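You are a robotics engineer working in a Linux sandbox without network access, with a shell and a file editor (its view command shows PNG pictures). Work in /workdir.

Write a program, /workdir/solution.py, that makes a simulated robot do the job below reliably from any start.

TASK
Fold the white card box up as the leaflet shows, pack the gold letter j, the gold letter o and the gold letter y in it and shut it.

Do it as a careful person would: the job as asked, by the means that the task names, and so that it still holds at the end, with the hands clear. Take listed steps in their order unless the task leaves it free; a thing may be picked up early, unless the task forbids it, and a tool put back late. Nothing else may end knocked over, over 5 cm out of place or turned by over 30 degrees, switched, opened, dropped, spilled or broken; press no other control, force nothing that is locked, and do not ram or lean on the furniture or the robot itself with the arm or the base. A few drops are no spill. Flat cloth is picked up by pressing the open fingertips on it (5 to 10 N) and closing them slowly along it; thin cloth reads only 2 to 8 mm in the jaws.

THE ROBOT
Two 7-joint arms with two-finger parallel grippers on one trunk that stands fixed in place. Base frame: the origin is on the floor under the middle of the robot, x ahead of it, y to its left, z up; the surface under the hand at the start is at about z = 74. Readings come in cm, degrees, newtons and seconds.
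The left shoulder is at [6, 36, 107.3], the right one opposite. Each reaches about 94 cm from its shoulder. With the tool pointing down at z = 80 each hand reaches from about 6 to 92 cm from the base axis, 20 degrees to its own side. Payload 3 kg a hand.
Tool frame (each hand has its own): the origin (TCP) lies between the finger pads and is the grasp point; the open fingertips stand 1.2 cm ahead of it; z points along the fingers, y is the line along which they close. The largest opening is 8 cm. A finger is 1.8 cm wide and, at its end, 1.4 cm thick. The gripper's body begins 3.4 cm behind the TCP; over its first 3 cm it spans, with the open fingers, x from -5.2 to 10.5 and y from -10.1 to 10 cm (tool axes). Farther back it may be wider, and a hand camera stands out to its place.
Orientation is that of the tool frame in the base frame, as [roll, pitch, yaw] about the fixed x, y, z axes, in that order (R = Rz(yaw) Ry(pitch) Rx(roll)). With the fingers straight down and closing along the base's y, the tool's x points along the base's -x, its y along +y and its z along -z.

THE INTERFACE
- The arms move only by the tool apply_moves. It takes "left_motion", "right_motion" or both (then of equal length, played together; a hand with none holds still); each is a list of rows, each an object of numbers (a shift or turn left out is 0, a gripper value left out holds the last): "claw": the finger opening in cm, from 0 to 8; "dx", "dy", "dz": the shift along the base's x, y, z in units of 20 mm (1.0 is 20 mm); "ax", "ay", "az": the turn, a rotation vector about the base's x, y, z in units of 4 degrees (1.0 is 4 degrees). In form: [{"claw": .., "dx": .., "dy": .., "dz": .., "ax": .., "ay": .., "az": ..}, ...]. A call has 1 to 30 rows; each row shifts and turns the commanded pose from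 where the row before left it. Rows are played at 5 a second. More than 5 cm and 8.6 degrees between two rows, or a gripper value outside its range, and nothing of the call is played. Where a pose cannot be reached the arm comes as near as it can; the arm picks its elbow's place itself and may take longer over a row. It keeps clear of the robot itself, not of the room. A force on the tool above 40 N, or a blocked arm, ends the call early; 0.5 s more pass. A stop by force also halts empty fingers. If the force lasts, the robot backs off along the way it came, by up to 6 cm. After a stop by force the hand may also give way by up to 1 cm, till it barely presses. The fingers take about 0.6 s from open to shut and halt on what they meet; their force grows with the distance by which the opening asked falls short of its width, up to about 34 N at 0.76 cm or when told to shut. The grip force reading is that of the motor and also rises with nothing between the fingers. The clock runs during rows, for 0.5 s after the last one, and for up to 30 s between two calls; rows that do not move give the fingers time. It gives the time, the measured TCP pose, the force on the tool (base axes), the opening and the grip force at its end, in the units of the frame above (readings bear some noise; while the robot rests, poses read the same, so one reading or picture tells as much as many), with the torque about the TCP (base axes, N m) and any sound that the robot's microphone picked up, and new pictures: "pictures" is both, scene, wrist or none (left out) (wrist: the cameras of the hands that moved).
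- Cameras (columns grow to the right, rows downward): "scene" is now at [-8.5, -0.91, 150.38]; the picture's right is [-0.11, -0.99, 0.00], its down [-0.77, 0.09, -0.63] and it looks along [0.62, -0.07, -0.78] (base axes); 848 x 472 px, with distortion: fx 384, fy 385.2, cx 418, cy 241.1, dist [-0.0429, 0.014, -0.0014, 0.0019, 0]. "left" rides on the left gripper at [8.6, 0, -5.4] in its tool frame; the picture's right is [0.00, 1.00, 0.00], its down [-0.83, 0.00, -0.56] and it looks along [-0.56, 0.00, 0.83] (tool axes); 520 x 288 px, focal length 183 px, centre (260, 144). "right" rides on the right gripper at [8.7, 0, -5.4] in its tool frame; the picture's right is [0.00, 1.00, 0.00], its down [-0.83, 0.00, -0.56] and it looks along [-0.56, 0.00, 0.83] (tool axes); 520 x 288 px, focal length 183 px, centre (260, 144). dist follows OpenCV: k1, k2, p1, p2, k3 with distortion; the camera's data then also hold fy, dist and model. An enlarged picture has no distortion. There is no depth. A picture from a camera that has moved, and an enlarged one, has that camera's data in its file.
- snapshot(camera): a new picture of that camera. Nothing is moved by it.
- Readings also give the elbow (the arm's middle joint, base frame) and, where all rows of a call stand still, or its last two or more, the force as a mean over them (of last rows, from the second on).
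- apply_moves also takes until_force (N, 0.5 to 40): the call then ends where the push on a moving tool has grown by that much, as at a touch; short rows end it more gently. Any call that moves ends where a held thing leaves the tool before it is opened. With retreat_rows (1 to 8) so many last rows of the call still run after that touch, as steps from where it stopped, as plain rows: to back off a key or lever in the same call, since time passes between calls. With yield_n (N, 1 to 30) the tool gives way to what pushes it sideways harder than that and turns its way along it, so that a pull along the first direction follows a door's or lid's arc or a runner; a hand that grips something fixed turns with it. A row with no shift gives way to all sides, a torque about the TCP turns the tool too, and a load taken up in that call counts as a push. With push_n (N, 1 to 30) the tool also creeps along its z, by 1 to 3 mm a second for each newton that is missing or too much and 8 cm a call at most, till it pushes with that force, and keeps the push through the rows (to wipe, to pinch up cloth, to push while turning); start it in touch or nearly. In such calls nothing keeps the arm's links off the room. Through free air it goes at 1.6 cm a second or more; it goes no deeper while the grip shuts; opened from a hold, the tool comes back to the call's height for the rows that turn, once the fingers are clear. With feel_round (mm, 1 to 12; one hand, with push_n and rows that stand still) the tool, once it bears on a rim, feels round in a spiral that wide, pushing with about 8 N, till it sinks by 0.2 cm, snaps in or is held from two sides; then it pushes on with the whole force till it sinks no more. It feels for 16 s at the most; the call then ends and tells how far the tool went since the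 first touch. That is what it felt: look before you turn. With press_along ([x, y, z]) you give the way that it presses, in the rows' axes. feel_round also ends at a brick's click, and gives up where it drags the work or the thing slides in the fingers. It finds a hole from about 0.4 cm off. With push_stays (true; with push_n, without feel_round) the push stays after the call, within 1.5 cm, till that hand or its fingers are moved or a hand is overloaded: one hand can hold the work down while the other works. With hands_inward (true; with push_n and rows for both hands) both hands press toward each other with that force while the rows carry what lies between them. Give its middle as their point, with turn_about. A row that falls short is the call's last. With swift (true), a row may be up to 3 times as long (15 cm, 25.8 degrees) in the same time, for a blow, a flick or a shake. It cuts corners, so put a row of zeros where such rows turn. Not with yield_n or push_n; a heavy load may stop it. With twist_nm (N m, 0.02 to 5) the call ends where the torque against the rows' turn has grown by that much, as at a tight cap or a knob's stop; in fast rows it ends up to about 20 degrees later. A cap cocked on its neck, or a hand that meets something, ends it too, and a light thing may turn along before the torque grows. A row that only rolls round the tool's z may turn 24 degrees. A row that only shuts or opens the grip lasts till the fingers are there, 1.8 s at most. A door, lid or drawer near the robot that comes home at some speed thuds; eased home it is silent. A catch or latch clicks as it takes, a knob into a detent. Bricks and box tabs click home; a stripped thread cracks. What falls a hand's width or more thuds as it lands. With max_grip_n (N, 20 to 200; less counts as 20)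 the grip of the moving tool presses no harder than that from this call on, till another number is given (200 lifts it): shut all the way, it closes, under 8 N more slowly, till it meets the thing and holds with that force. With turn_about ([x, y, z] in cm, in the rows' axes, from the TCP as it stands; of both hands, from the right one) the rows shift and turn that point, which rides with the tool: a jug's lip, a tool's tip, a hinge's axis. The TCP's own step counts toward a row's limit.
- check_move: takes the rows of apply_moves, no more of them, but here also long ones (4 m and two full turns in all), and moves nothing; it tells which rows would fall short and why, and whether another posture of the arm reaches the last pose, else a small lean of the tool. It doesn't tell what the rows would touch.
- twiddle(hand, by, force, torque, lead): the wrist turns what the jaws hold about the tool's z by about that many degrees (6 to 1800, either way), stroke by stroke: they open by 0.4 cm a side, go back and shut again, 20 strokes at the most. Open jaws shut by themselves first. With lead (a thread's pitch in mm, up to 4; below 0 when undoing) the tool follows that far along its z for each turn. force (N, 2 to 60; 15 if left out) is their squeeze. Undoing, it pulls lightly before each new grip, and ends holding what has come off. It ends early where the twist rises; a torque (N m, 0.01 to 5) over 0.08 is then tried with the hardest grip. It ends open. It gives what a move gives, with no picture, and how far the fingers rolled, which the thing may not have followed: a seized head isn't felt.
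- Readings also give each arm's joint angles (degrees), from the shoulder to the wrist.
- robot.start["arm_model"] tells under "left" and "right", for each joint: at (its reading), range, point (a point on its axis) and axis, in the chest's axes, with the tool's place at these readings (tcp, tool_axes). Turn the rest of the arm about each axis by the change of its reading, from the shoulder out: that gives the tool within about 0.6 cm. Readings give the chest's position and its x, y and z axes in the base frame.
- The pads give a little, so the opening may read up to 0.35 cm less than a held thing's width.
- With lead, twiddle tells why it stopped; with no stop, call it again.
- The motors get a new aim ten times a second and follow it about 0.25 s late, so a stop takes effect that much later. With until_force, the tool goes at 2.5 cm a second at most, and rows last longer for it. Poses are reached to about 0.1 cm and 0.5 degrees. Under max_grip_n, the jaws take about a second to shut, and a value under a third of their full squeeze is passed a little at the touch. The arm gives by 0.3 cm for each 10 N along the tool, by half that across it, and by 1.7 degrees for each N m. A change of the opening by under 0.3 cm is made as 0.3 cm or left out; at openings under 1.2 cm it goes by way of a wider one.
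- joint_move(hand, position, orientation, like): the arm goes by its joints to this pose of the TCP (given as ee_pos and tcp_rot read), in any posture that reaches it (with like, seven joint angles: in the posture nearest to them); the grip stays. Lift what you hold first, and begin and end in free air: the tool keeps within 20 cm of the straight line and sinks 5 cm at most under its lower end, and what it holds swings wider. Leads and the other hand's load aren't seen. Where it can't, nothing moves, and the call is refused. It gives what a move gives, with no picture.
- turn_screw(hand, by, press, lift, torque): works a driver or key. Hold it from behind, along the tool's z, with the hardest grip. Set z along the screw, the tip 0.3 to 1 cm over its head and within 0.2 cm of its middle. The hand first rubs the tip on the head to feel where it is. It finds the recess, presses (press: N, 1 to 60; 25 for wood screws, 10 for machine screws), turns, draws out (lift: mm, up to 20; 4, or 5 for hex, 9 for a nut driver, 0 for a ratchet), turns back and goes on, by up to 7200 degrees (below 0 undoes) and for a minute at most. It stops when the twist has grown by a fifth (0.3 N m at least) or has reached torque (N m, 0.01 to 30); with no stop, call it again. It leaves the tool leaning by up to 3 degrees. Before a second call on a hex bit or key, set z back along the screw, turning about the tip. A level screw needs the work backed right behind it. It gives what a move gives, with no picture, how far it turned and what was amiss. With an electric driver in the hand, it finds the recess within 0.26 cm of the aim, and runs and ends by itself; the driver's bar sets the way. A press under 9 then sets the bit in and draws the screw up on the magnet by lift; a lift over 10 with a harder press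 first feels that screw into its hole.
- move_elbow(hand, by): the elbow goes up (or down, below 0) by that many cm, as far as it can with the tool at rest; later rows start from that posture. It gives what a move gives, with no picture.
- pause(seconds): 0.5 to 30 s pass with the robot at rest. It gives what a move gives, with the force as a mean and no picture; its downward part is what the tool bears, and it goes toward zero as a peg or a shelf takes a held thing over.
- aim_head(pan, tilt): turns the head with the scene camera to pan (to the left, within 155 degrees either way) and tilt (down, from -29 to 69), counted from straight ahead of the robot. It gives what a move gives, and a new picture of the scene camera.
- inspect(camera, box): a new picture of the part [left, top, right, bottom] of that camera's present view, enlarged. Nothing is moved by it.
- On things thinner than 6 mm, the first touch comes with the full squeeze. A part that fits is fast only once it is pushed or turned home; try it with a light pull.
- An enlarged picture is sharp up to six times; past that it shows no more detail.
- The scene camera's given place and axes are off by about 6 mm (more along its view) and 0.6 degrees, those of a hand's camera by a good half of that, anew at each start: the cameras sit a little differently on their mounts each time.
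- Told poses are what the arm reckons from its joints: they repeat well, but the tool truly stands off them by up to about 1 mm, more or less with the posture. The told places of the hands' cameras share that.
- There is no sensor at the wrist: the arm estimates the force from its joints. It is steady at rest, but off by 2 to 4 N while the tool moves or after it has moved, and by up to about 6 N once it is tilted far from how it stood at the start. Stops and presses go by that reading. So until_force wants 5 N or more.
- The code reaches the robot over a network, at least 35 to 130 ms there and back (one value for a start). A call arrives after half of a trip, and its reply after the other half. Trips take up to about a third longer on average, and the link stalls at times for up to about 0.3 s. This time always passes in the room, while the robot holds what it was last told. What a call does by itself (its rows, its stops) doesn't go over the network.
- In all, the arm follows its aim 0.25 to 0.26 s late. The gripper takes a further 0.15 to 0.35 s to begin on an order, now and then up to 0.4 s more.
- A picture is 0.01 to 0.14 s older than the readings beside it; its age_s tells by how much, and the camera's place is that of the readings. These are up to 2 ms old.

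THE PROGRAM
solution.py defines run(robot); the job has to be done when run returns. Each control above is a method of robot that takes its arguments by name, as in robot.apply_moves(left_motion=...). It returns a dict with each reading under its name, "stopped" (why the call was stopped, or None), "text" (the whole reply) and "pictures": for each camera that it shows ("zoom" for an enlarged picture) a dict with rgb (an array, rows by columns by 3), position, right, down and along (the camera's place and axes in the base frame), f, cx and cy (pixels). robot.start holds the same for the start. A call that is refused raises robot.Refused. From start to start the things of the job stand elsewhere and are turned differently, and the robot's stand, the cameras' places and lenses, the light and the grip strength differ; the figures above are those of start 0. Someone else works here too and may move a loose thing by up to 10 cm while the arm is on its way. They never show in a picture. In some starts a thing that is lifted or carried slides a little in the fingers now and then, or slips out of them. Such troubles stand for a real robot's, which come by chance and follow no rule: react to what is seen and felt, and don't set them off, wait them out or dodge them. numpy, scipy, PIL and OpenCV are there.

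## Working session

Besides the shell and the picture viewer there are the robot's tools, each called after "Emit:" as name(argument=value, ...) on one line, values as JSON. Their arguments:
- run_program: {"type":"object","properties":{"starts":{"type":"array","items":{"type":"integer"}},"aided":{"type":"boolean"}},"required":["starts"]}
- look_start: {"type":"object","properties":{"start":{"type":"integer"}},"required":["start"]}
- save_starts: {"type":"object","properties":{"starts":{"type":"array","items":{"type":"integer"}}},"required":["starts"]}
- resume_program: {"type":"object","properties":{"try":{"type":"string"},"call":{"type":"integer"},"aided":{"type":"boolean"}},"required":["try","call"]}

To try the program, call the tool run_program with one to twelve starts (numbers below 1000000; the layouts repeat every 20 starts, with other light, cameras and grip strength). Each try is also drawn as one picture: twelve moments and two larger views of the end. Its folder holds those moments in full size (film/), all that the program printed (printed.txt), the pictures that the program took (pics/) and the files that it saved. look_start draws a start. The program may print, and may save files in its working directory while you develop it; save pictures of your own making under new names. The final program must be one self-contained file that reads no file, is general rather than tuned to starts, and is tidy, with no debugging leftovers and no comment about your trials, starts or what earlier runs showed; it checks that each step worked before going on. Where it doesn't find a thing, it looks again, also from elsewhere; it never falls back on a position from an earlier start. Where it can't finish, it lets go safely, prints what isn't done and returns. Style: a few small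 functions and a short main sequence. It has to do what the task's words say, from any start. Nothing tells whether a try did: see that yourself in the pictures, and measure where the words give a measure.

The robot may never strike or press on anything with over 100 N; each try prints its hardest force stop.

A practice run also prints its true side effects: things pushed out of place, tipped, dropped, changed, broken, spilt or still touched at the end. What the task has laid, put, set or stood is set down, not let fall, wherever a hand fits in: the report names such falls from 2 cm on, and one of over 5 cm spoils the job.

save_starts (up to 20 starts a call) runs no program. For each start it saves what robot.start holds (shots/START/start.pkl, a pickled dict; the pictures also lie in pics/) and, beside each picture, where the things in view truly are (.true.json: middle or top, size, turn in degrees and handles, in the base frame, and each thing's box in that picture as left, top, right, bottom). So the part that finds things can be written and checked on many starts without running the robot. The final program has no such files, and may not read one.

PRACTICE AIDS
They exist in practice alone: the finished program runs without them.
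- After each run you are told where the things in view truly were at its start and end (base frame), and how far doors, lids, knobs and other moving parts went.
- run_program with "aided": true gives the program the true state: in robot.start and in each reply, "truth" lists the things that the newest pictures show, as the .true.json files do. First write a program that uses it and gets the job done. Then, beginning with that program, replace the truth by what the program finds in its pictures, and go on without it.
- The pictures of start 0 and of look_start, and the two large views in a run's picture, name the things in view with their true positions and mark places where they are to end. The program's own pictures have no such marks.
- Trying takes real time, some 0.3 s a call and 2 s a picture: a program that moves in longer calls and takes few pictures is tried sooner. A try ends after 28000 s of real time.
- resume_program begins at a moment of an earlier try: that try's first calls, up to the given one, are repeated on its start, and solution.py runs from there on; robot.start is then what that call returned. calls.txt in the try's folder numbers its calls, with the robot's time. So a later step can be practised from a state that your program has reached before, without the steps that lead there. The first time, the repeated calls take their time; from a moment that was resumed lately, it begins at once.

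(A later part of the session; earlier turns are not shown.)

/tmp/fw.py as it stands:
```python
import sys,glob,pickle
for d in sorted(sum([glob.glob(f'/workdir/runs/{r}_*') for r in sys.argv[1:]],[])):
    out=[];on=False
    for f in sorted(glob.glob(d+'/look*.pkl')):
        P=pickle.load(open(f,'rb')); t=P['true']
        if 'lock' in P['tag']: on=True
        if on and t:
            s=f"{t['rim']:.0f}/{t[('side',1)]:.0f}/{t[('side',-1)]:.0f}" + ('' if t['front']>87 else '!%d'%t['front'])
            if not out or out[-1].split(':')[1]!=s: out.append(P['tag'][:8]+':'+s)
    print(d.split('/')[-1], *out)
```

```bash
cd /workdir; cat src/f_fold.py
```

```text
# ---------------------------------------------------------------- walls

def pin(hand, u, v, rotation):
    """Holds the blank down with the open fingertips."""
    pose = tips_at([u, v, 2 * HALF_CARD], rotation, 8, x=FINGER_HALF)
    hand.go(pose.up(7))
    hand.touch_down(pose, below=0.9)
    hand.press(25)


def peel(hand, hinge, out, length, rotation, start, end):
    """Lifts a panel by friction: a fingertip pushes lightly on its edge and follows its arc."""
    def at(offset):
        return shut_tips_at(hinge + offset, rotation, -out, -Z)

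    beside = at((length + 0.7) * out)
    hand.go(beside.up(7))
    board = max(hand.touch_down(beside, above=2) + 0.06, -0.6)
    if board > 0.35:
        raise Trouble('something is in the way beside the edge')
    edge = length * swing(out, Z, start)
    touching = at(edge @ out * out + board * Z)
    hand.go(beside.up(board))
    for force in (7, 5):
        hand.go(touching.moved(-0.8 * out), step=0.1, until_force=force)
        early = (hand.pose().at - touching.at) @ out
        if early < 0.22:
            break
    error = early * out + (board - edge[2]) * Z
    hand.go(*[at(error + (length - 0.25) * swing(out, Z, a)) for a in np.linspace(start, end, end // 6 + 1)],
            step=0.6, hold=1)
    hand.go(at((length + 1) * swing(out, Z, end)), at((length + 1) * (out + Z)), step=2)


def room_on_board(bench):
    """How far the wood reaches beyond the near edge of the box's floor."""
    us = -SIDE_U - np.arange(0.8, 8, 0.25)
    red, _, blue = bench.left_view().plan(bench.shape, us, np.arange(15, 19), 0) / bench.white[:, None, None]
    return 0.25 * np.cumprod(np.median(blue / red, axis=1) < 0.9).sum()


def pull_closer(bench):
    """Draws the blank toward the robot by its far edge, to make room in front of the leaflet."""
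    hand, distance = bench.right, np.clip(min(bench.shape['x'] - 49, room_on_board(bench)), 1.5, 5)
    behind = tips_at([14.7, -3, 0], facing(0, -17), 8, x=FINGER_HALF)
    hand.go(behind.up(7))
    behind = behind.up(hand.touch_down(behind) + 0.04)
    end = behind.moved(-distance * X)
    hand.go(behind, end.moved(-0.7 * X), end, end.up(2), step=0.4)
    bench.slid(-distance * X)


def lift_side(bench, side):
    if side == FAR:
        pin(bench.left, -8, 5.5, facing(-90, 0, 20))
    else:
        bench.right.go(Pose(np.array([-11, -8, 14]), facing(20, 12), 0))
        pin(bench.left, 3.5, 6, facing(-110, 0, 15))
    peel(bench.right, np.array([side * SIDE_U, 3, 0]), side * X, SIDE, facing(15, -6 * side), bench.angle(('side', side)), 60)


def stand_side(bench, side):
    """Folds a lifted side far past upright and holds it there, so that it springs back to upright."""
    def rotation(angle):
        return facing(10, side * (angle / 20 - 7), -8)

    def under(u, z, angle):
        return shut_tips_at(np.array([side * u, 2, z]), rotation(angle), -side * X, -Z)

    def behind(angle):
        return against(np.array([side * SIDE_U, 2, HALF_CARD]), side * X, Z, angle, 3.8, rotation(angle))

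    hand = bench.right
    pin(bench.left, 0, 17, facing(-90, 0, 18))
    hand.go(under(14.6, 10, 0), under(14.6, 1.3, 0))
    hand.go(under(13.4, 1.4, 0), under(12.7, 2.4, 20), under(11.4, 3.6, 40), under(10.1, 4.2, 60),
            *map(behind, (95, 110, 125, 135)), behind(147).up(-0.4), step=0.7, hold=3)
    bench.wait(6)
    hand.go(behind(120), behind(95).up(0.5), under(10.5, 7.5, 50), step=1.5)


def across(hand, lean_u=0):
    """Fingers closing along u, with the wrist leaning away from the other hand."""
    return facing(-90, lean_u, 22) if hand.end == FRONT else facing(90, lean_u, -12)


def hold_side(hand, side):
    """Pinches a side wall near this hand's end of the box and presses it on the board."""
    pose = Pose(np.array([side * SIDE_U, hand.end * 4.5, 4.2]), across(hand), 4)
    outside = pose.moved(0.8 * side * X)
    hand.go(outside.up(6), outside)
    hand.pinch(pose, 'the side wall')
    hand.press(18)


def release_side(hand, side):
    pose = hand.pose().opened(4)
    hand.go(pose, pose.moved(0.8 * side * X), hold=1)
    hand.rise(10)


def fold_ear(bench, side, end):
    folder, holder = bench.hands[::end]

    def behind(angle):
        return against(np.array([side * SIDE_U, end * EAR_V, 3.7]), end * Y, -side * X, angle, 3.9,
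                       across(folder, -8 * side))

    hold_side(holder, side)
    folder.go(behind(-18).up(5), behind(-18))
    folder.go(*map(behind, np.linspace(-5, 150 if end == FRONT else 157, 10)), step=1, hold=4)
    bench.wait(4)
    folder.go(*map(behind, (110, 80, 60)), behind(60).up(5), step=2)
    release_side(holder, side)


def lift_inner_wall(bench):
    """Peels the inner wall up, at a place where no letter lies in the fingers' way."""
    from_gold = clearance(gold_map(bench, overlook(bench, *OVER_BOARD[0])))
    u = max((1.5, -1.5, 4.8, -4.8),
            key=lambda u: min(from_gold(np.array([(u + du, v) for du in (-1, 1) for v in (20, 21.5, 23)])), 1.5))
    side, length = int(np.sign(u)), 6.14 if abs(u) > TAB_U else 5.79
    hold_side(bench.right, side)
    peel(bench.left, np.array([u, WALL_V + WALL, 0]), Y, length, facing(-15, 0, -4), bench.angle('front', 'rim', 'inner'), 84)
    release_side(bench.right, side)


def raise_front_wall(bench):
    """Pushes the inner wall upright, pinches it and carries the front wall up by it."""
    def at(v, z):
        return Pose(np.array([0, v, z]), facing(-180), 4)

    def carried(angle):
        return at(WALL_V, 4.3).moved(WALL * swing(Y, Z, angle)).opened(0)

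    hand = bench.left
    hold_side(bench.right, FAR)
    hand.go(at(17.6, 9))
    hand.go(at(17.6, 3.4), at(16.6, 3.4), at(14.8, 5), at(12.4, 5), at(12.4, 4.3), carried(0).opened(1.5), step=1)
    hand.pinch(carried(0), 'the inner wall')
    hand.go(*map(carried, np.linspace(10, 88, 8)), step=0.7, hold=12)
    hand.go(*map(carried, (75, 60, 52)), carried(52).opened(3), step=1, hold=1)
    hand.rise(14)
    release_side(bench.right, FAR)


def seat_tabs(hand):
    """Presses on the top of the inner wall, which drives its tabs fully into their slots."""
    pose = tips_at([0, 6.95, 5.6], facing(-90), 0)
    hand.go(pose.up(4))
    hand.touch_down(pose, above=0.8, below=0.8)
    hand.go(hand.pose().up(-0.3), step=0.15, hold=10)
    hand.go(pose.up(3))


def lock_front_wall(bench):
    """Rolls the inner wall over with the open fingers, squeezes it, and works it down till its tabs click home.

    Each stroke presses the palm on the wall's top and rolls the shut hand inward, which draws the inner wall down.
    """
    def at(v, z, lean, gap):
        return tips_at([-4.7, v, z], facing(-180, 0, lean), gap, y=-gap / 2)

    hand, clicks = bench.left, bench.clicks
    hold_side(bench.right, FAR)
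    hand.go(at(22.5, 12, 28, 4.8), at(22.5, 4.6, 28, 4.8))
    hand.go(at(19, 4.6, 28, 4.8), at(14, 3.7, 38, 4.8), at(11, 3.4, 40, 4.8), at(8.45, 3.6, 40, 4.8), step=1, hold=3)
    hand.go(at(8.45, 3.2, 30, 4.5), at(8.45, 3, 20, 4.2), at(8.45, 2.8, 10, 3.8), at(8.45, 2.4, 5, 3.2), step=1, hold=3)
    hand.go(at(8.45, 1.3, 4, 3.2), at(8.4, 1.3, 4, 2.2), step=1, hold=3)
    hand.go(at(8.35, 1.3, 4, 1.6).opened(0), step=1, hold=3)
    for height in (1.4, 0.85, 0.75, 0.7, 0.65, 0.6):
        hand.go(at(8.35, 1.3, 4, 1).opened(1.3), at(8.35, height, 4, 1).opened(1.3), step=0.2, hold=3)
        hand.go(at(8.35, height, 4, 1).opened(0), hold=6)
        hand.go(at(8.35, height, -3, 1).opened(0), at(8.45, height + 0.1, -10, 1.1).opened(0), step=0.2, hold=2)
        if bench.clicks > clicks:
            break
    hand.go(at(8.4, 1.5, -5, 1).opened(2.5), at(8.3, 3, 0, 0.9).opened(2.5), hold=1)
    hand.rise(10)
    release_side(bench.right, FAR)
    if bench.clicks > clicks:
        seat_tabs(hand)


def keep_front_locked(bench):
    if bench.angle('front') < 70:
        fold(bench, lock_front_wall, LOCKED_FRONT, 40)


# ---------------------------------------------------------------- lid

LID_SAG = 1.3  # how far the lid's end droops when the box is tilted and it hangs free


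def hold_front(hand):
    keep_front_locked(hand.bench)
    pose = Pose(np.array([-4.2, 7.85, 4.2]), facing(-180, -12), 3)
    hand.go(pose.up(6), pose)
    hand.pinch(pose, 'the front wall', least=0.5)
    return pose.opened(0)


def release_front(hand):
    hand.go(hand.pose().opened(3), hold=2)
    hand.rise(10)


def move_box(bench, yaw, shift=np.zeros(3)):
    """Takes the box by its front wall, turns it to a yaw and slides it over the board."""
    change = yaw - bench.shape['yaw']
    if abs(change) > 2 or np.linalg.norm(shift) > 1:
        held = hold_front(bench.left)
        bench.left.go(*[held.turned(turn(Z, share * change)).moved(share * shift) for share in np.linspace(0, 1, 6)],
                      step=0.5, hold=1)
        bench.slid(shift, change)
        release_front(bench.left)
        bench.look()


def toward_shoulder(bench, point, reach):
    """The level shift that brings a point within this reach of the left shoulder."""
    origin, rotation = bench.frame()
    way = (rotation.inv().apply(LEFT_SHOULDER - origin) - point) * [1, 1, 0]
    return way * max(1 - reach / np.linalg.norm(way), 0)


def press_front(hand):
    """Presses the ends of the fingers on the front wall's outer edge, leaving room for the lid."""
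    keep_front_locked(hand.bench)
    seat_tabs(hand)
    pose = tips_at([0, 8.3, 5.6], facing(-90, 0, 48), 8, x=0.15)
    hand.go(pose.up(4))
    hand.touch_down(pose, above=0.8, below=1)
    hand.press(15)


def lid_axes(bench):
    """The middle of the lid's hinge, the direction along the lid, and that of its inner face."""
    hinge = BACK_HINGE + WALL * swing(-Y, Z, bench.angle('back'))
    slope = max(bench.angle('back', 'lid'), 0)
    return hinge, swing(-Y, Z, slope), swing(Z, Y, slope)


def on_flap(hinge, slope, claw=0):
    """Fingers on both faces of the flap, when it rises at this slope from its hinge."""
    return Pose(hinge + 5 * X + 2.9 * swing(-Y, Z, slope), facing(0, 0, slope - 90), claw)


def carrying_lid(angle, slope):
    """The flap's pinch with the back wall and the lid raised in line to an angle."""
    return on_flap(BACK_HINGE + (WALL + LID - min(angle / 120, 0.25)) * swing(-Y, Z, angle), slope)


def pinch_flap(hand, hinge, slope):
    pose = on_flap(hinge, slope, 8)
    hand.go(pose.back(6).up(6), pose.back(6))
    hand.go(pose, step=1.5)
    hand.pinch(pose, 'the flap')


def release_flap(hand, pose):
    hand.go(pose, pose.opened(7), step=2, hold=1)
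    hand.go(pose.opened(7).back(7))


def take_flap(bench):
    """Pinches the flap; where it lies too low for that, the left hand tilts the box to offer it."""
    hinge, along, _ = lid_axes(bench)
    hinge, slope = hinge + LID * along, bench.angle('back', 'lid', 'flap')
    held = hold_front(bench.left)
    if slope < 20:
        pivot, tilt = 8.3 * Y, turn(X, -12)
        hinge = pivot + tilt.apply(hinge - pivot) - LID_SAG * Z
        bench.left.go(held.turned(turn(X, -6), pivot), held.turned(tilt, pivot), step=0.7)
        pinch_flap(bench.right, hinge, 32)
        bench.move({bench.left: [held], bench.right: [carrying_lid(20, 36)]}, step=0.4)
    else:
        pinch_flap(bench.right, hinge, max(slope + 5, 32))
    bench.left.press(18)


def raise_lid(bench):
    def carried(angle):
        return carrying_lid(angle, min(angle + 12, 90))

    take_flap(bench)
    bench.right.go(*map(carried, np.linspace(30, 98, 13)), step=2, hold=12)
    bench.right.go(*map(carried, np.linspace(98, 58, 6)), step=2)
    release_flap(bench.right, carried(58))
    release_front(bench.left)


def yaw_for_wing(bench, side):
    """The yaw nearest to the box's own at which the right arm can get round a wing of the lid."""
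    limit = ((59.5 if side == FAR else 55) - bench.shape['x']) / 0.62
    return side * min(side * bench.shape['yaw'], side * limit)


def fold_wing(bench, side):
    """Takes a wing of the raised lid between the fingers and turns it about its hinge."""
    hinge, along, inward = lid_axes(bench)

    def on_wing(angle, claw=0):
        out = swing(side * X, inward, angle)
        x, z = swing(-out, along, 26), -swing(along, out, 26)
        return Pose(hinge + side * LID_U * X + 11.5 * along + 2.8 * out,
                    Rotation.from_matrix(np.c_[x, np.cross(z, x), z]), claw)

    hand = bench.right
    hold_front(bench.left)
    bench.left.press(18)
    around = on_wing(35, 8).moved(-1.3 * swing(inward, -side * X, 35))
    hand.go(on_wing(80, 8).moved(7 * along).up(3), around.moved(7 * along))
    hand.go(around, on_wing(35, 5), step=1.5)
    hand.pinch(on_wing(35), 'the wing')
    hand.go(*map(on_wing, np.linspace(45, 103, 7)), step=1, hold=8)
    hand.go(on_wing(90), on_wing(75), on_wing(70, 4), step=2, hold=1)
    hand.go(on_wing(80, 4).moved(7 * along).up(3), step=2)
    release_front(bench.left)


def fold_flap(bench):
    take_flap(bench)
    bench.right.go(*[carrying_lid(*pair) for pair in ((28, 52), (15, 70), (12, 90), (12, 110), (12, 127))],
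                   step=1, hold=15)
    release_flap(bench.right, carrying_lid(12, 85))
    release_front(bench.left)


def crease_wing(bench, side):
    """One finger holds the lid on the board while the other sweeps the wing down onto it."""
    def at(inset, slope, gap, lean):
        spot = BACK_HINGE + side * (LID_U - inset) * X + 16 * swing(-Y, Z, slope) + HALF_CARD * Z
        return tips_at(spot, facing(90, -side * lean, slope / 3), gap, y=side * (gap / 2 + FINGER_THICK))

    hand = bench.right
    hold_front(bench.left)
    bench.left.press(18)
    slopes = np.linspace(bench.angle('back', 'lid') + 8, 0, 5)
    hand.go(at(5, slopes[0], 8, 6).up(8), *[at(5, slope, 8, 6).up(0.8) for slope in slopes], step=2)
    depth = hand.touch_down(at(6.2, 0, 8, 6)) - 0.55
    for stage in (((7, 12), (6, 17), (5, 20)), ((4, 20), (3, 20), (2.4, 20))):
        hand.go(*[at(6.2, 0, *pair).up(depth) for pair in stage], step=0.25, hold=2)
    hand.go(at(6.2, 0, 2.4, 13).up(depth), step=0.25, hold=24)
    hand.go(at(6.2, 0, 2.4, 20).up(0.6), at(6.2, 0, 5, 20).up(0.6), at(5, 0, 8, 10).up(0.6), step=1, hold=1)
    hand.rise(12)
    release_front(bench.left)


def raise_folded_lid(bench):
    def carried(angle):
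        return carrying_lid(angle, min(angle + 64, 140))

    hinge, along, _ = lid_axes(bench)
    press_front(bench.left)
    pinch_flap(bench.right, hinge + LID * along, bench.angle('back', 'lid') + 82)
    bench.right.go(*map(carried, np.linspace(bench.angle('back', 'lid') + 8, 92, 12)), step=2, hold=20)
    bench.right.go(carried(75), carried(65), step=2)
    release_flap(bench.right, carried(55))


def astride_lid(opening, play=0.0, yaw=0):
    """One fingertip holds the lid open by this angle, and the other stands behind the back wall with some play."""
    run = 8 * np.cos(np.radians(30)) - HALF_CARD - play
    spot = LID_HINGE + run * Y + (run * np.tan(np.radians(opening)) + HALF_CARD) * Z
    return tips_at(spot, facing(yaw, 0, -30), 8, y=4 * np.cos(np.radians(yaw)))


def swing_lid_over(hand):
    """Reaches under the raised lid, pushes it upright, tips it over the box and gets astride its hinge."""
    def at(point, x=-FINGER_HALF):
        return tips_at(point, facing(90, 0, -45), 8, x=x)

    def behind(opening):
        return at(LID_HINGE + 3.5 * swing(Y, Z, opening) + HALF_CARD * swing(Z, -Y, opening),
                  FINGER_HALF * np.sign(45 - opening))

    hand.go(at([0, -38, 20]), at([0, -36, 10]), at([0, -26, 7]))
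    hand.go(*[at(-WALL_V * Y + 17.6 * swing(-Y, Z, angle)) for angle in np.linspace(26, 90, 9)], step=1.5)
    hand.go(at([0, -8.3, 7.3]), step=1, hold=10)
    hand.go(*map(behind, (90, 75, 60, 50, 42, 35)), *[astride_lid(36, 0.7, yaw) for yaw in (90, 60, 30, 0)],
            step=0.4, hold=2)


def shut_lid(bench):
    """The right hand lowers the lid while the left one steers the flap in; then it is pressed home."""
    left, right = bench.hands

    def on_flap_face(opening, angle, radius=3.0):
        along = swing(Y, Z, opening)
        return against(LID_HINGE + LID * along, along, swing(-Z, Y, opening), angle, radius, across(left)).opened(8)

    def above(v, z, lean=22):
        return tips_at([0, v, z], facing(-90, 0, lean), 8, x=FINGER_HALF)

    if bench.angle('back', 'lid') < 130:
        press_front(left)
        swing_lid_over(right)
        left.go(left.pose().back(1), above(13, 7, 48))
    else:
        right.go(astride_lid(36, 0.7).up(8))
    left.go(above(13, 14, 30))
    right.go(astride_lid(29, 0.7), astride_lid(23), step=0.3)
    left.go(*[on_flap_face(24, angle) for angle in (40, 60, 75, 90, 100, 110)], step=0.8, hold=1)
    bench.move({left: [on_flap_face(18, 110), on_flap_face(13, 106, 2.6)],
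                right: [astride_lid(16), astride_lid(11), astride_lid(6)]}, step=0.4, hold=1)
    left.go(above(11, 7), above(13, 12))
    right.go(astride_lid(-6), step=0.2, until_force=14)
    bench.wait(3)
    right.go(right.pose().moved(-0.5 * Y).up(1), right.pose().back(8))
```

```bash
cd /workdir; cat src/g_pack.py; cat dev/build.sh; cat dev/brief.sh; ls; ls dev; ls /tmp/fw.py
```

```text
# ---------------------------------------------------------------- letters

class Letter(NamedTuple):
    """Centre lines of the strokes; grasps as (x, y, closing direction, width); (u, v, yaw) in the box."""
    strokes: list
    grasps: list
    slot: tuple


STROKE, LETTER_HEIGHT = 1.43, 1.6
SQUEEZED = 0.72  # the share of its width that a foam letter keeps in a light grip
PICKING_HEIGHT, LAYING_HEIGHT = 0.7, 1.25  # of the fingertips; lower in the box, the hand would meet the walls
LETTERS = {
    'j': Letter([[(1.52, 2.63), (1.52, -1.1), (1.28, -1.85), (0.73, -2.45), (0, -2.63), (-0.72, -2.45),
                  (-1.22, -1.95), (-1.53, -1.17)]],
                [(1.52, 0.9, 0, STROKE), (0.5, 0.04, 70, 7.0)], (-2.0, 3.5, -90)),
    'o': Letter([[(1.71 * np.cos(a), 2.63 * np.sin(a)) for a in np.linspace(0, 2 * np.pi, 25)]],
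                [(0, 0, 0, 4.85), (0, 0, 90, 6.7)], (-1.4, -3.7, 90)),
    'y': Letter([[(0, -2.63), (0, 0)], [(-1.72, 2.6), (0, 0), (1.72, 2.6)]],
                [(0, -1.7, 0, STROKE), (0.86, 0, 72, 6.95), (-0.86, 0, 108, 6.95)], (4.5, -0.3, 0)),
}
PLAN_CELL = 0.13
PLAN_U, PLAN_V = np.arange(-30, 36, PLAN_CELL), np.arange(-12, 56, PLAN_CELL)
OVER_BOARD = [(2, 32, 26, -12), (-10, 30, 26, -10), (8, 18, 26, -20)]
OVER_BOX = [(0, 0, 20, 0)]
HAND_OUTLINE = np.array([(x, y, 0) for x in (-2.5, 2.5) for y in (-10.2, -5, 5, 10.2)]
                        + [(-5.2, -3, 0), (-5.2, 3, 0), (10.8, -1.4, 0), (10.8, 1.4, 0)])


def gold_map(bench, view):
    """Where, in plan, the picture is gold both at a letter's foot and at its top."""
    gold = True
    for height in (0, LETTER_HEIGHT):
        _, green, blue = view.plan(bench.shape, PLAN_U, PLAN_V, height) / bench.white[:, None, None]
        gold = gold & (blue < 0.57 * green)
    return gold


def white_map(bench, view):
    """Where, in plan, white things stand (the box, the leaflet and the like) or nothing can be seen."""
    red, green, _ = view.plan(bench.shape, PLAN_U, PLAN_V, 0) / bench.white[:, None, None]
    tint = cv2.blur(np.nan_to_num(np.log(red / green)), (5, 5))
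    return cv2.morphologyEx(np.uint8((tint > -0.05) & (tint < 0.11)), cv2.MORPH_OPEN, np.ones((13, 13))) > 0


def clearance(occupied):
    """A function that gives the least distance of points from the occupied cells; below 0 within them."""
    outside, inside = (cv2.distanceTransform(np.uint8(mask), cv2.DIST_L2, 3) for mask in (~occupied, occupied))
    distance = (np.minimum(outside, 100) - inside) * PLAN_CELL
    return lambda points: map_coordinates(distance, ((points[:, :2] - [PLAN_U[0], PLAN_V[0]]) / PLAN_CELL).T,
                                          order=1, mode='nearest').min()


def letter_mask(name, centre, yaw, size, width):
    """A picture of this size in which the letter, drawn with strokes of this width, lies at centre (row, column)."""
    mask = np.zeros(size, np.uint8)
    for stroke in LETTERS[name].strokes:
        line = np.array(stroke) @ turn(Z, yaw).as_matrix()[1::-1, :2].T / PLAN_CELL + centre[::-1]
        cv2.polylines(mask, [np.int32(16 * line)], False, 1, round(width / PLAN_CELL), shift=4)
    return mask


def match_letter(gold, name):
    """The score, cell and yaw at which the letter's shape covers most gold and least gold lies along it."""
    radius = int(4.8 / PLAN_CELL)
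    column, row, width, height = cv2.boundingRect(cv2.erode(np.uint8(gold), np.ones((5, 5))))
    area = np.pad(np.float32(gold), radius)[row:row + height + 2 * radius + 1, column:column + width + 2 * radius + 1]
    results = []
    for yaw in range(0, 360, 3):
        shape, halo = (letter_mask(name, (radius, radius), yaw, (2 * radius + 1,) * 2, w) for w in (STROKE, STROKE + 1.6))
        pattern = np.float32((2.0 * shape - halo) / shape.sum())
        _, score, _, (right, down) = cv2.minMaxLoc(cv2.matchTemplate(area, pattern, cv2.TM_CCORR))
        results.append((score, (row + down, column + right), yaw))
    return max(results)


def find_letter(bench, view, name):
    """The letter's (u, v, yaw), or None. The o and then the y are sought first and struck out, as the j fits into them."""
    gold = gold_map(bench, view)
    for other in 'oyj':
        score, cell, yaw = match_letter(gold, other)
        if other == name:
            return (PLAN_U[cell[0]], PLAN_V[cell[1]], yaw) if score > 0.6 else None
        if score > 0.6:
            gold = gold & (letter_mask(other, cell, yaw, gold.shape, STROKE + 0.5) == 0)


def grasp_pose(spot, grasp, flip, height):
    """The hand on a letter that lies at spot, with its fingertips at this height and a little open."""
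    u, v, yaw = spot
    x, y, direction, width = grasp
    return tips_at(np.array([u, v, height]) + turn(Z, yaw).apply([x, y, 0]),
                   facing(yaw + direction + 90 + flip), min(width + 1.6, 8))


def hand_yaw(pose):
    """The left hand's yaw, counted within the range through which its wrist can roll."""
    x, y, _ = pose.facing.apply(-X)
    return (np.degrees(np.arctan2(y, x)) + 305) % 360 - 305


def choose_grasp(bench, name, spot, view, tried):
    """The (grasp, flip) that leaves the most room round the fingers and the hand; narrow and untried ones first."""
    from_gold, from_white = clearance(gold_map(bench, view)), clearance(white_map(bench, view))

    def merit(choice):
        pose = grasp_pose(spot, *choice, 0)
        fingers = [(x, s * (pose.claw / 2 + y), 0) for x in (-FINGER_HALF, FINGER_HALF)
                   for y in (0, FINGER_THICK) for s in (-1, 1)]
        return (min(from_white(pose.at + pose.facing.apply(HAND_OUTLINE)), 3)
                + 10 * min(from_gold(pose.at + pose.facing.apply(fingers)), 0.3)
                - 0.2 * max(abs(hand_yaw(pose) + 120) - 120, 0) - 0.002 * abs(hand_yaw(pose) + 90)
                - 0.2 * choice[0][3] - 1.5 * tried.count(choice))

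    return max(((grasp, flip) for grasp in LETTERS[name].grasps for flip in (0, 180)), key=merit)


def halfway(point, start, end):
    """An upright pose at a point, through which the left wrist rolls the right way from start to end."""
    return Pose(np.array(point, float), facing((hand_yaw(start) + hand_yaw(end)) / 2))


def leaning(bench, pose):
    """The pose, with the wrist leaning toward the left shoulder where the arm cannot reach it upright."""
    return pose.turned(turn(np.cross(Z, toward_shoulder(bench, pose.at, 78.3)), 3.3), pose.at)


def picture_from(bench, *way):
    """The left hand's view at the end of a way."""
    bench.left.go(*way, hold=2, pictures='wrist')
    return bench.left_view()


def overlook(bench, u, v, height, lean):
    pose = Pose(np.array([u, v, height]), facing(-90, 0, lean), 8)
    return picture_from(bench, halfway([u / 2, v, 20], bench.left.pose(), pose), pose)


def seek_letter(bench, name, lookouts):
    """Looks down from one place after another; returns the letter's spot and the view that shows it."""
    for lookout in lookouts:
        view = overlook(bench, *lookout)
        spot = find_letter(bench, view, name)
        if spot:
            return spot, view
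    raise Trouble(f'the letter {name} is nowhere to be seen')


def holds_letter(hand):
    return hand.reading('grasp_force') > 2


def pick_letter(bench, name, spot, grasp, flip):
    """Grips a letter lightly after a second look from close by; returns the hand's pose and the letter's spot."""
    hand = bench.left
    hover = grasp_pose(spot, grasp, flip, 9).opened(8)
    view = picture_from(bench, halfway([0, 20, 18], hand.pose(), hover),
                        hover._replace(at=np.array([min(hover.at[0], 3), hover.at[1], 14])), leaning(bench, hover))
    seen = find_letter(bench, view, name)
    if not seen or np.hypot(seen[0] - spot[0], seen[1] - spot[1]) > 1.5:
        raise Trouble('it is not where it was')
    upright = min((grasp_pose(seen, grasp, flip, PICKING_HEIGHT) for flip in (0, 180)),
                  key=lambda pose: abs(hand_yaw(pose) - hand_yaw(hover)))
    pose = leaning(bench, upright)
    hand.go(pose.up(4), pose, step=0.5, until_force=8)
    if hand.pose().at[2] > pose.at[2] + 0.4:
        raise Trouble('the hand met something on its way down')
    hand.go(pose.opened(max(SQUEEZED * grasp[3] - 0.15, 1.05)), hold=10, max_grip_n=20)
    if not holds_letter(hand):
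        raise Trouble('the fingers missed it')
    return upright.opened(None), seen


def carry_letter(bench, name, held, spot):
    """Carries a letter low over the board, lifts it over the front wall and brings it to its place."""
    hand = bench.left
    u, v, yaw = LETTERS[name].slot
    moved = held.moved([u - spot[0], v - spot[1], LAYING_HEIGHT - PICKING_HEIGHT])
    options = [moved.turned(turn(Z, yaw + flip - spot[2]), np.array([u, v, 0])) for flip in (0, 180)]
    place = options[0] if -215 < hand_yaw(options[0]) < 10 else options[1]
    low = held.up(2.3)
    gate = low._replace(at=np.array([0, 16, low.at[2]]))
    way, slips = [leaning(bench, low), low.moved(min(3 - low.at[0], 0) * X), gate], bench.slips
    hand.go(*way, step=2, hold=1)
    if bench.slips > slips:
        hand.go(*reversed(way), step=2)
        raise Trouble('it slid in the fingers')
    hand.go(gate.up(4.5), halfway([0, 11, gate.at[2] + 4.5], held, place), place.up(6.3), step=2, hold=1)
    if not holds_letter(hand):
        raise Trouble('it slipped out of the fingers')
    hand.go(place.up(2))


def set_down(hand):
    """Lowers a letter that the fingers hold until it lies, then opens them a little and rises."""
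    pose = hand.pose()
    if holds_letter(hand):
        hand.go(pose.up(LAYING_HEIGHT + FINGER_END - pose.at[2]), step=0.5, until_force=8)
    hand.go(hand.pose().opened(min(hand.reading('finger_gap') / SQUEEZED + 0.8, 8)), hold=3)
    hand.rise(11)


def pack(bench, name):
    """Puts a letter in the box, and tries again until the camera sees it lie there."""
    tried = []
    for _ in range(2 * TRIES):
        spot, view = seek_letter(bench, name, OVER_BOARD)
        tried.append(choose_grasp(bench, name, spot, view, tried))
        try:
            carry_letter(bench, name, *pick_letter(bench, name, spot, *tried[-1]))
            set_down(bench.left)
        except Trouble as trouble:
            print(f'While packing the letter {name}: {trouble}')
            set_down(bench.left)
            bench.look(OPEN_LID)
        (u, v, _), _ = seek_letter(bench, name, OVER_BOX + OVER_BOARD)
        if abs(u) < SIDE_U - 1.5 and abs(v) < WALL_V - 1.5:
            return
    raise Trouble(f'could not pack the letter {name}')


#!/bin/bash
# build.sh final | build.sh CHEAT(0/1) [extra file]
cd /workdir
if [ "$1" = final ]; then cat src/*.py > solution.py; else { cat src/*.py dev/debug.py; echo "CHEAT = $1"; [ -n "$2" ] && cat "$2"; } > solution.py; fi
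python3 -m pyflakes solution.py 2>/dev/null | head; python3 -c "import ast;ast.parse(open('solution.py').read())"
#!/bin/bash
# brief.sh RUN [starts]: log.py without the usual harmless misreads
python3 /workdir/dev/log.py "$@" | sed -E 's/<[0-9]+ (fold_flap|crease_wi|raise_fol|raise_fro|look|shut_lid)( (back|flap|front):[-0-9/]+| search [-0-9.,]+| rF2[0-9]@crease_wing:[0-9]+)+>//g; s/While packing the letter //g; s/ +/ /g' | cut -c1-1300
dev
pics
runs
shots
solution.py
src
start0
brief.sh
build.sh
coll.py
debug.py
el.py
el2.py
ev.py
fake.py
fake2.py
good_084.py
grasps.py
kin.py
lay.py
lib.py
log.py
mk.sh
mont.py
res.py
share.py
shutlog.txt
sprung.py
st1.py
st2.py
st3.py
st4.py
st_sides.py
t1.py
t2.py
t3.py
vis.py
ws.py
/tmp/fw.py
```

```bash
cd /workdir; cat dev/debug.py; ls runs | tail -30; ls runs/084_start124 | head -80; cat /tmp/fw.py
```

```text
# ================= dev only
import pickle, time, os, sys, inspect as _inspect
NAMES = {'front wall': 'front', 'wall top': 'rim', 'inner wall': 'inner', 'back wall': 'back', 'lid': 'lid', 'lid flap': 'flap'}
for _w, _s in (('left', 1), ('right', -1)):
    NAMES.update({f'{_w} side': ('side', _s), f'{_w} lid wing': ('wing', _s), f'{_w} front ear': ('ear', _s, 1), f'{_w} back ear': ('ear', _s, -1)})
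TRUE, THINGS, LOG = {}, {}, dict(n=0, calls=0, fmax={}, notes=[])
def short(k): return k if isinstance(k, str) else k[0][0] + ('F' if k[1] > 0 else 'N') + ('' if len(k) < 3 else 'f' if k[2] > 0 else 'b')
def note_truth(reply):
    for t in reply.get('truth') or []:
        THINGS[t['name']] = t
        if t['name'] == 'white card box': TRUE.update(x=t['centre'][0], y=t['centre'][1], z=75.2, yaw=t['yaw'] % 360 - 180)
        elif t['name'][15:] in NAMES and t['name'].startswith('white card box'): TRUE[NAMES[t['name'][15:]]] = t['now']
class Spy:
    def __init__(s, robot): s.robot = robot; s.start = robot.start; s.Refused = robot.Refused; note_truth(s.start)
    def __getattr__(s, k):
        f = getattr(s.robot, k)
        def call(**kw):
            r = f(**kw); LOG['calls'] += 1; note_truth(r)
            fr = [x for x in _inspect.stack(0) if x.function not in ('call', 'move', 'go', '_move', 'touch_down', 'press', 'pinch', 'rise', 'wait')]
            tag = f'{fr[0].function}:{fr[0].lineno}'
            if k == 'apply_moves':
                for h in ('left', 'right'):
                    F = np.linalg.norm(r[h + '_contact_force'])
                    if h + '_motion' in kw and 'push_n' not in kw and F > LOG['fmax'].get(h, (12,))[0]: LOG['fmax'][h] = (round(F), tag)
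                for l in r['text'].split('\n'):
                    if 'out of reach' in l: LOG['notes'].append(tag + ' ' + l[:5] + ' ' + l[l.find('can:') + 4:][:110])
                    if l.startswith('heard'): LOG['notes'].append(tag + ' ' + l)
                if r['stopped'] and 'as was asked' not in r['stopped']: LOG['notes'].append(tag + ' ' + r['stopped'][:62])
                with open('trace.txt', 'a') as o:
                    print(LOG['calls'], tag, *[f"{h[0]} {np.round(r[h+'_ee_pos'],2)} F{np.round(r[h+'_contact_force']).astype(int)} g{r[h+'_finger_gap']}/{r[h+'_grasp_force']} q{np.round(r[h+'_joint angles']).astype(int)}" for h in ('left', 'right') if h + '_motion' in kw], file=o)
            return r
        return call
_init, _look, _survey, _fit = Arms.__init__, Bench.look, Bench.survey, fit
def _i(s, robot): _init(s, Spy(robot))
Arms.__init__ = _i
def report(s, tag, prior, folds, views):
    LOG['n'] += 1; hinges = [k for f in folds for k in f]
    pickle.dump(dict(tag=tag, prior=prior, hinges=hinges, folds=folds, views=[(v.camera, v.picture) for v in views], true=dict(TRUE), shape=dict(s.shape), white=s.white), open('look%02d.pkl' % LOG['n'], 'wb'))
    line = f"{LOG['calls']} t{s.reply['clock']:.0f} {tag} a{s.agreed:.0f}"
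    if TRUE:
        d = turn(Z, -prior['yaw']).apply([TRUE['x'] - prior['x'], TRUE['y'] - prior['y'], 0])
        line += ' ' + ' '.join(f'{short(k)}={TRUE.get(k, 0):.0f}' for k in hinges) + f" mv {d[0]:.1f},{d[1]:.1f},{TRUE['yaw'] - prior['yaw']:.0f} err " + ' '.join('%.2f' % (s.shape[k] - TRUE[k]) for k in ('x', 'y')) + ' %.1f' % (s.shape['yaw'] - TRUE['yaw'])
        if not CHEAT: line += ' ' + ' '.join(f'{short(k)}:{s.shape.get(k, 0):.0f}/{TRUE[k]:.0f}' for k in PANELS if k in TRUE and abs(s.shape.get(k, 0) - TRUE[k]) > 5)
    else: line += ' ' + ' '.join(f'{short(k)}~{s.shape.get(k, 0):.0f}' for k in hinges) + ' @%.1f,%.1f,%.1f' % tuple(s.shape[k] for k in ('x', 'y', 'yaw'))
    print(line, *[f'{h[0]}F{f}@{t}' for h, (f, t) in LOG['fmax'].items()], *LOG['notes'], flush=True); LOG['fmax'].clear(); LOG['notes'].clear()
    if CHEAT and TRUE:
        s.shape.update({k: v for k, v in TRUE.items() if k in PANELS})
        if max(abs(s.shape[k] - TRUE[k]) for k in 'xy') > .15 or abs(s.shape['yaw'] - TRUE['yaw']) > .9: s.shape.update({k: TRUE[k] for k in ('x', 'y', 'yaw')})
def _l(s, *hinges):
    prior = dict(s.shape); tag = ([x.frame.f_locals['action'].__name__ for x in _inspect.stack(0) if 'action' in x.frame.f_locals] + ['look'])[0]
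    r = _look(s, *hinges); report(s, tag, prior, hinges, s.views()); return r
Bench.look = _l
def _f(views, shape, *a, **k):
    if len(views) > 3: LOG['cal'] = (views, dict(shape))
    return _fit(views, shape, *a, **k)
fit = _f
def _s(s):
    r = _survey(s); report(s, 'survey z%.2f' % s.shape['z'], LOG['cal'][1], [], LOG['cal'][0]); return r
Bench.survey = _s

_spot = find_letter
def find_letter(bench, view, name):
    spot = _spot(bench, view, name); LOG['n'] += 1
    pickle.dump(dict(name=name, view=(view.camera, view.picture), shape=dict(bench.shape), white=bench.white, things=dict(THINGS)), open('letter%02d.pkl' % LOG['n'], 'wb'))
    t = THINGS.get('gold letter ' + name); o, R = bench.frame()
    tr = '' if not t else 'true %.1f,%.1f,%.1f,%.0f t%d' % (*R.inv().apply(np.array(t['centre']) - o), (t['yaw'] - bench.shape['yaw']) % 360, t['tilt'])
    print(LOG['calls'], name, spot and '%.1f,%.1f,%d' % tuple(spot), tr, 'yaw%.0f' % hand_yaw(bench.left.pose()), *[f'{h[0]}F{f}@{t}' for h, (f, t) in LOG['fmax'].items()], *LOG['notes'], flush=True); LOG['fmax'].clear(); LOG['notes'].clear()
    return spot

_carry = carry_letter
def carry_letter(bench, *a):
    LOG['notes'].append('grip %s/%s' % (bench.left.reading('finger_gap'), bench.left.reading('grasp_force'))); return _carry(bench, *a)

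_search = Bench.search
def _se(s, reach):
    _search(s, reach); LOG['n'] += 1; v, = s.views()
    pickle.dump(dict(view=(v.camera, v.picture), shape=dict(s.shape), true=dict(TRUE)), open('search%02d.pkl' % LOG['n'], 'wb'))
    LOG['notes'].append('search' + (' %.1f,%.1f,%.0f' % tuple(s.shape[k] - TRUE[k] for k in ('x', 'y', 'yaw')) if TRUE else ''))
Bench.search = _se

def print(*a, file=None, **k):
    text = ' '.join(map(str, a))
    if file: file.write(text + '\n'); return
    with open('log.txt', 'a') as o: o.write(text + '\n')
    if text.startswith('Not fin'): sys.stdout.write(text[:90] + '\n')
081_start97
081_start99
082_start103
082_start108
082_start109
082_start110
082_start112
082_start113
082_start116
082_start117
083_start109
083_start110
083_start112
083_start113
083_start116
083_start117
083_start88
083_start96
084_start120
084_start121
084_start122
084_start123
084_start124
084_start125
084_start126
084_start127
084_start131
084_start134
084_start135
084_start138
calls.txt
film
film.png
letter24.pkl
letter25.pkl
letter27.pkl
letter28.pkl
letter29.pkl
letter30.pkl
letter32.pkl
letter33.pkl
letter34.pkl
letter35.pkl
letter36.pkl
letter37.pkl
letter38.pkl
letter39.pkl
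letter40.pkl
letter41.pkl
letter43.pkl
letter44.pkl
letter45.pkl
letter46.pkl
letter48.pkl
letter49.pkl
letter50.pkl
letter51.pkl
letter52.pkl
log.txt
look03.pkl
look04.pkl
look05.pkl
look06.pkl
look07.pkl
look08.pkl
look09.pkl
look10.pkl
look11.pkl
look12.pkl
look13.pkl
look14.pkl
look15.pkl
look16.pkl
look17.pkl
look18.pkl
look19.pkl
look20.pkl
look21.pkl
look22.pkl
look23.pkl
look26.pkl
look31.pkl
look42.pkl
look47.pkl
look53.pkl
look55.pkl
look57.pkl
look59.pkl
look61.pkl
look63.pkl
look65.pkl
look67.pkl
look69.pkl
look71.pkl
look73.pkl
look75.pkl
look77.pkl
look79.pkl
look81.pkl
look83.pkl
look85.pkl
pics
printed.txt
search01.pkl
search02.pkl
search54.pkl
search56.pkl
search58.pkl
search60.pkl
search62.pkl
import sys,glob,pickle
for d in sorted(sum([glob.glob(f'/workdir/runs/{r}_*') for r in sys.argv[1:]],[])):
    out=[];on=False
    for f in sorted(glob.glob(d+'/look*.pkl')):
        P=pickle.load(open(f,'rb')); t=P['true']
        if 'lock' in P['tag']: on=True
        if on and t:
            s=f"{t['rim']:.0f}/{t[('side',1)]:.0f}/{t[('side',-1)]:.0f}" + ('' if t['front']>87 else '!%d'%t['front'])
            if not out or out[-1].split(':')[1]!=s: out.append(P['tag'][:8]+':'+s)
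    print(d.split('/')[-1], *out)
```

```bash
cd /workdir; grep -n -i "shut_lid" runs/084_start124/log.txt | cut -c1-400 | head -8; tail -25 runs/084_start124/log.txt | cut -c1-200 | head -8; grep -n "swing_lid_over\|shut_lid" runs/084_start124/trace.txt | head -24 | cut -c1-260; echo; grep shut_lid runs/083_start110/log.txt | cut -c1-300; for r in runs/08[34]_*; do echo $r $(grep shut_lid $r/log.txt | head -1| cut -c1-110); done
```

```text
57:404 t999 shut_lid a-316 back=88 lid=95 back=88 lid=95 mv 4.1,0.0,-5 err -4.86 -0.01 1.8 front:50/90 rim:44/82 inner:68/98 back:22/88 lid:-33/95 flap:61/85 wN:86/91 search -12.5,-1.0,1
67:453 t1124 shut_lid a-337 back=88 lid=95 back=88 lid=95 mv 7.1,0.2,-1 err -7.06 0.14 1.5 front:29/90 rim:24/82 inner:32/98 back:20/88 lid:-30/95 flap:61/85 eFf:83/90 sN:95/90 search -12.4,-6.4,3
77:502 t1245 shut_lid a-346 back=88 lid=95 back=88 lid=95 mv 7.1,-0.1,-2 err -7.20 0.22 2.5 front:28/90 rim:28/82 inner:30/97 back:-1/88 lid:-21/95 flap:61/85 eFf:83/90 sN:95/90 search -12.4,-6.7,4
87:551 t1366 shut_lid a-430 back=88 lid=95 back=88 lid=95 mv 5.0,-0.0,-4 err -9.84 1.24 2.0 front:8/90 rim:8/82 inner:5/97 back:81/88 lid:101/95 flap:62/85 sF:82/90 eFb:78/90 search -10.2,2.3,6
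434 t1077 lock_front_wall a-304 front=90 rim=82 inner=98 mv 6.6,0.2,-0 err -6.79 -0.07 0.8 front:29/90 rim:23/82 inner:31/98 back:20/88 lid:-30/95 flap:61/85 sN:95/90 hold_side:643 stopped in row 14 (
While trying to lock front wall: stopped in row 15 (right hand): the force on the tool passed its limit at 46 N (the readings are from after the stop); the commanded pose is now the measured one
444 t1103 lock_front_wall a-343 front=90 rim=82 inner=98 mv 6.8,0.3,-1 err -7.06 -0.03 1.5 front:29/90 rim:23/82 inner:31/98 back:20/88 lid:-29/95 flap:61/85 sN:96/90 hold_side:643 stopped in row 15 (
While trying to shut lid: could not lock front wall
453 t1124 shut_lid a-337 back=88 lid=95 back=88 lid=95 mv 7.1,0.2,-1 err -7.06 0.14 1.5 front:29/90 rim:24/82 inner:32/98 back:20/88 lid:-30/95 flap:61/85 eFf:83/90 sN:95/90 search -12.4,-6.4,3
While trying to lock front wall: stopped in row 15 (right hand): the force on the tool passed its limit at 40 N (the readings are from after the stop); the commanded pose is now the measured one
463 t1150 lock_front_wall a-245 front=90 rim=82 inner=98 mv 7.1,0.0,-1 err -7.13 0.14 1.7 front:28/90 rim:24/82 inner:31/98 back:21/88 lid:-30/95 flap:61/85 eFf:82/90 sN:95/90 hold_side:643 stopped in
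While trying to lock front wall: stopped in row 13 (right hand): the force on the tool passed its limit at 57 N (the readings are from after the stop); the commanded pose is now the measured one
367:385 swing_lid_over:929 r [ 54.51 -30.26  82.35] F[ 0 -2 -1] g8.0/0.1 q[-86  82  71 132 -52  45 -72]
368:386 swing_lid_over:930 r [ 53.93 -12.51  92.99] F[ 1 -1  0] g8.0/0.0 q[-68  74  80 135 -52  35 -48]
369:387 swing_lid_over:931 r [ 53.96 -12.6   82.67] F[ 0 -1  0] g8.0/0.1 q[-62  78  67 132 -59  27 -51]
370:388 swing_lid_over:932 r [54.07 -5.61 86.12] F[2 0 0] g8.0/0.2 q[-46  62  69 127 -59  30 -28]
371:389 swing_lid_over:932 r [53.88 -8.93 84.22] F[ 1 -1  0] g7.99/0.0 q[-42  49  60 132 -35  19  38]
372:390 shut_lid:950 l [53.14 10.36 81.59] F[-1 -1  1] g8.0/0.0 q[-59  80  64 132 -66  21 -43]
373:391 shut_lid:953 l [53.34  9.93 90.62] F[0 0 1] g8.0/0.1 q[-59  63  78 133 -60  36 -31]
374:392 shut_lid:954 r [53.78 -8.21 82.7 ] F[ 2 -2  3] g8.0/0.1 q[-39  50  58 132 -36  17  38]
375:393 shut_lid:955 l [53.51  4.58 84.97] F[-1  5  1] g8.0/0.1 q[-42  60  68 126 -66  35 -21]
376:394 shut_lid:956 l [53.5   5.22 82.5 ] F[-1  4  2] g8.0/0.1 q[-41  61  65 125 -68  33 -21] r [53.87 -8.4  80.54] F[ 1 -5  5] g8.0/0.5 q[-37  52  54 130 -38  16  39]
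377:395 shut_lid:958 l [53.28  9.7  88.57] F[-1  0  0] g8.0/0.2 q[-54  58  75 131 -62  39 -27]
378:396 shut_lid:959 r [53.79 -8.18 79.39] F[ 1  0 10] g8.0/0.1 q[-36  53  53 130 -39  14  38]
379:398 shut_lid:961 r [ 53.94 -12.13  86.26] F[ 0  1 -2] g8.0/0.0 q[-52  49  66 135 -35  23  34]

364 t895 shut_lid a90 back=88 lid=95 back=88 lid=95 mv 3.7,0.1,-3 err 0.02 -0.07 0.4 rim:59/84 inner:101/95 flap:95/85 wN:82/88 eNf:84/90 rF13@shut_lid:957 search -0.3,0.3,0
runs/083_start109 374 t907 shut_lid a110 back=88 lid=95 back=88 lid=95 mv 0.1,0.1,1 err -0.05 -0.07 -0.3 rim:39/82 inner:105/97
runs/083_start110 364 t895 shut_lid a90 back=88 lid=95 back=88 lid=95 mv 3.7,0.1,-3 err 0.02 -0.07 0.4 rim:59/84 inner:101/95 fl
runs/083_start112 378 t934 shut_lid a26 back=88 lid=95 back=88 lid=95 mv 0.2,0.1,0 err -0.00 -0.06 -0.4 rim:45/81 inner:115/98 s
runs/083_start113 370 t887 shut_lid a104 back=88 lid=95 back=88 lid=95 mv 0.1,0.0,0 err -0.03 -0.09 -0.0 rim:50/82 inner:111/97
runs/083_start116 378 t922 shut_lid a85 back=88 lid=95 back=88 lid=95 mv 0.1,0.0,-0 err -0.06 -0.10 0.2 rim:58/84 inner:106/95 f
runs/083_start117 343 t862 shut_lid a2 back=88 lid=95 back=88 lid=95 mv -0.1,0.2,-0 err 0.04 -0.25 0.5 rim:45/82 inner:116/97 fl
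runs/083_start88 406 t984 shut_lid a11 back=88 lid=95 back=88 lid=95 mv -0.0,0.1,0 err 0.20 -0.07 -0.1 rim:45/86 inner:118/93 f
runs/083_start96
runs/084_start120 360 t871 shut_lid a53 back=88 lid=95 back=88 lid=95 mv -0.0,0.0,0 err -0.01 0.04 0.1 flap:67/85 search -0.5,0.
runs/084_start121 360 t901 shut_lid a59 back=88 lid=95 back=88 lid=95 mv 0.0,0.1,-0 err 0.01 0.04 0.3 flap:66/85 search 1.1,-0.1
runs/084_start122 348 t844 shut_lid a22 back=88 lid=95 back=88 lid=95 mv 0.1,0.1,0 err 0.01 0.02 0.2 flap:66/85 rF13@shut_lid:95
runs/084_start123 364 t887 shut_lid a76 back=88 lid=95 back=88 lid=95 mv 0.1,0.1,0 err -0.06 -0.04 0.1 inner:102/96 flap:65/85 s
runs/084_start124 404 t999 shut_lid a-316 back=88 lid=95 back=88 lid=95 mv 4.1,0.0,-5 err -4.86 -0.01 1.8 front:50/90 rim:44/82
runs/084_start125 377 t912 shut_lid a48 back=88 lid=95 back=88 lid=95 mv -0.1,0.1,0 err 0.05 0.01 -0.7 flap:100/85 search 0.3,0.
runs/084_start126 364 t916 shut_lid a129 back=88 lid=95 back=88 lid=95 mv 0.1,0.1,0 err 0.07 -0.12 0.3 flap:66/85 search -1.6,0.
runs/084_start127 360 t876 shut_lid a48 back=88 lid=95 back=88 lid=95 mv -0.1,0.2,0 err 0.10 0.02 -0.5 flap:103/85 eFb:95/90 sea
runs/084_start131 406 t988 shut_lid a53 back=88 lid=95 back=88 lid=95 mv 0.0,0.1,-0 err -0.03 -0.14 -0.1 rim:81/75 flap:59/85 se
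runs/084_start134 365 t895 shut_lid a57 back=88 lid=95 back=88 lid=95 mv -0.1,0.0,1 err 0.02 0.12 -0.2 flap:66/85 search 0.5,0.5
runs/084_start135 372 t899 shut_lid a63 back=88 lid=95 back=88 lid=95 mv 0.1,0.2,1 err -0.08 -0.05 -0.5 flap:68/85 search -0.2,1
runs/084_start138 421 t1005 shut_lid a67 back=88 lid=95 back=88 lid=95 mv -0.0,0.1,-0 err 0.00 -0.10 -0.2 rim:81/76 flap:67/85 s
```

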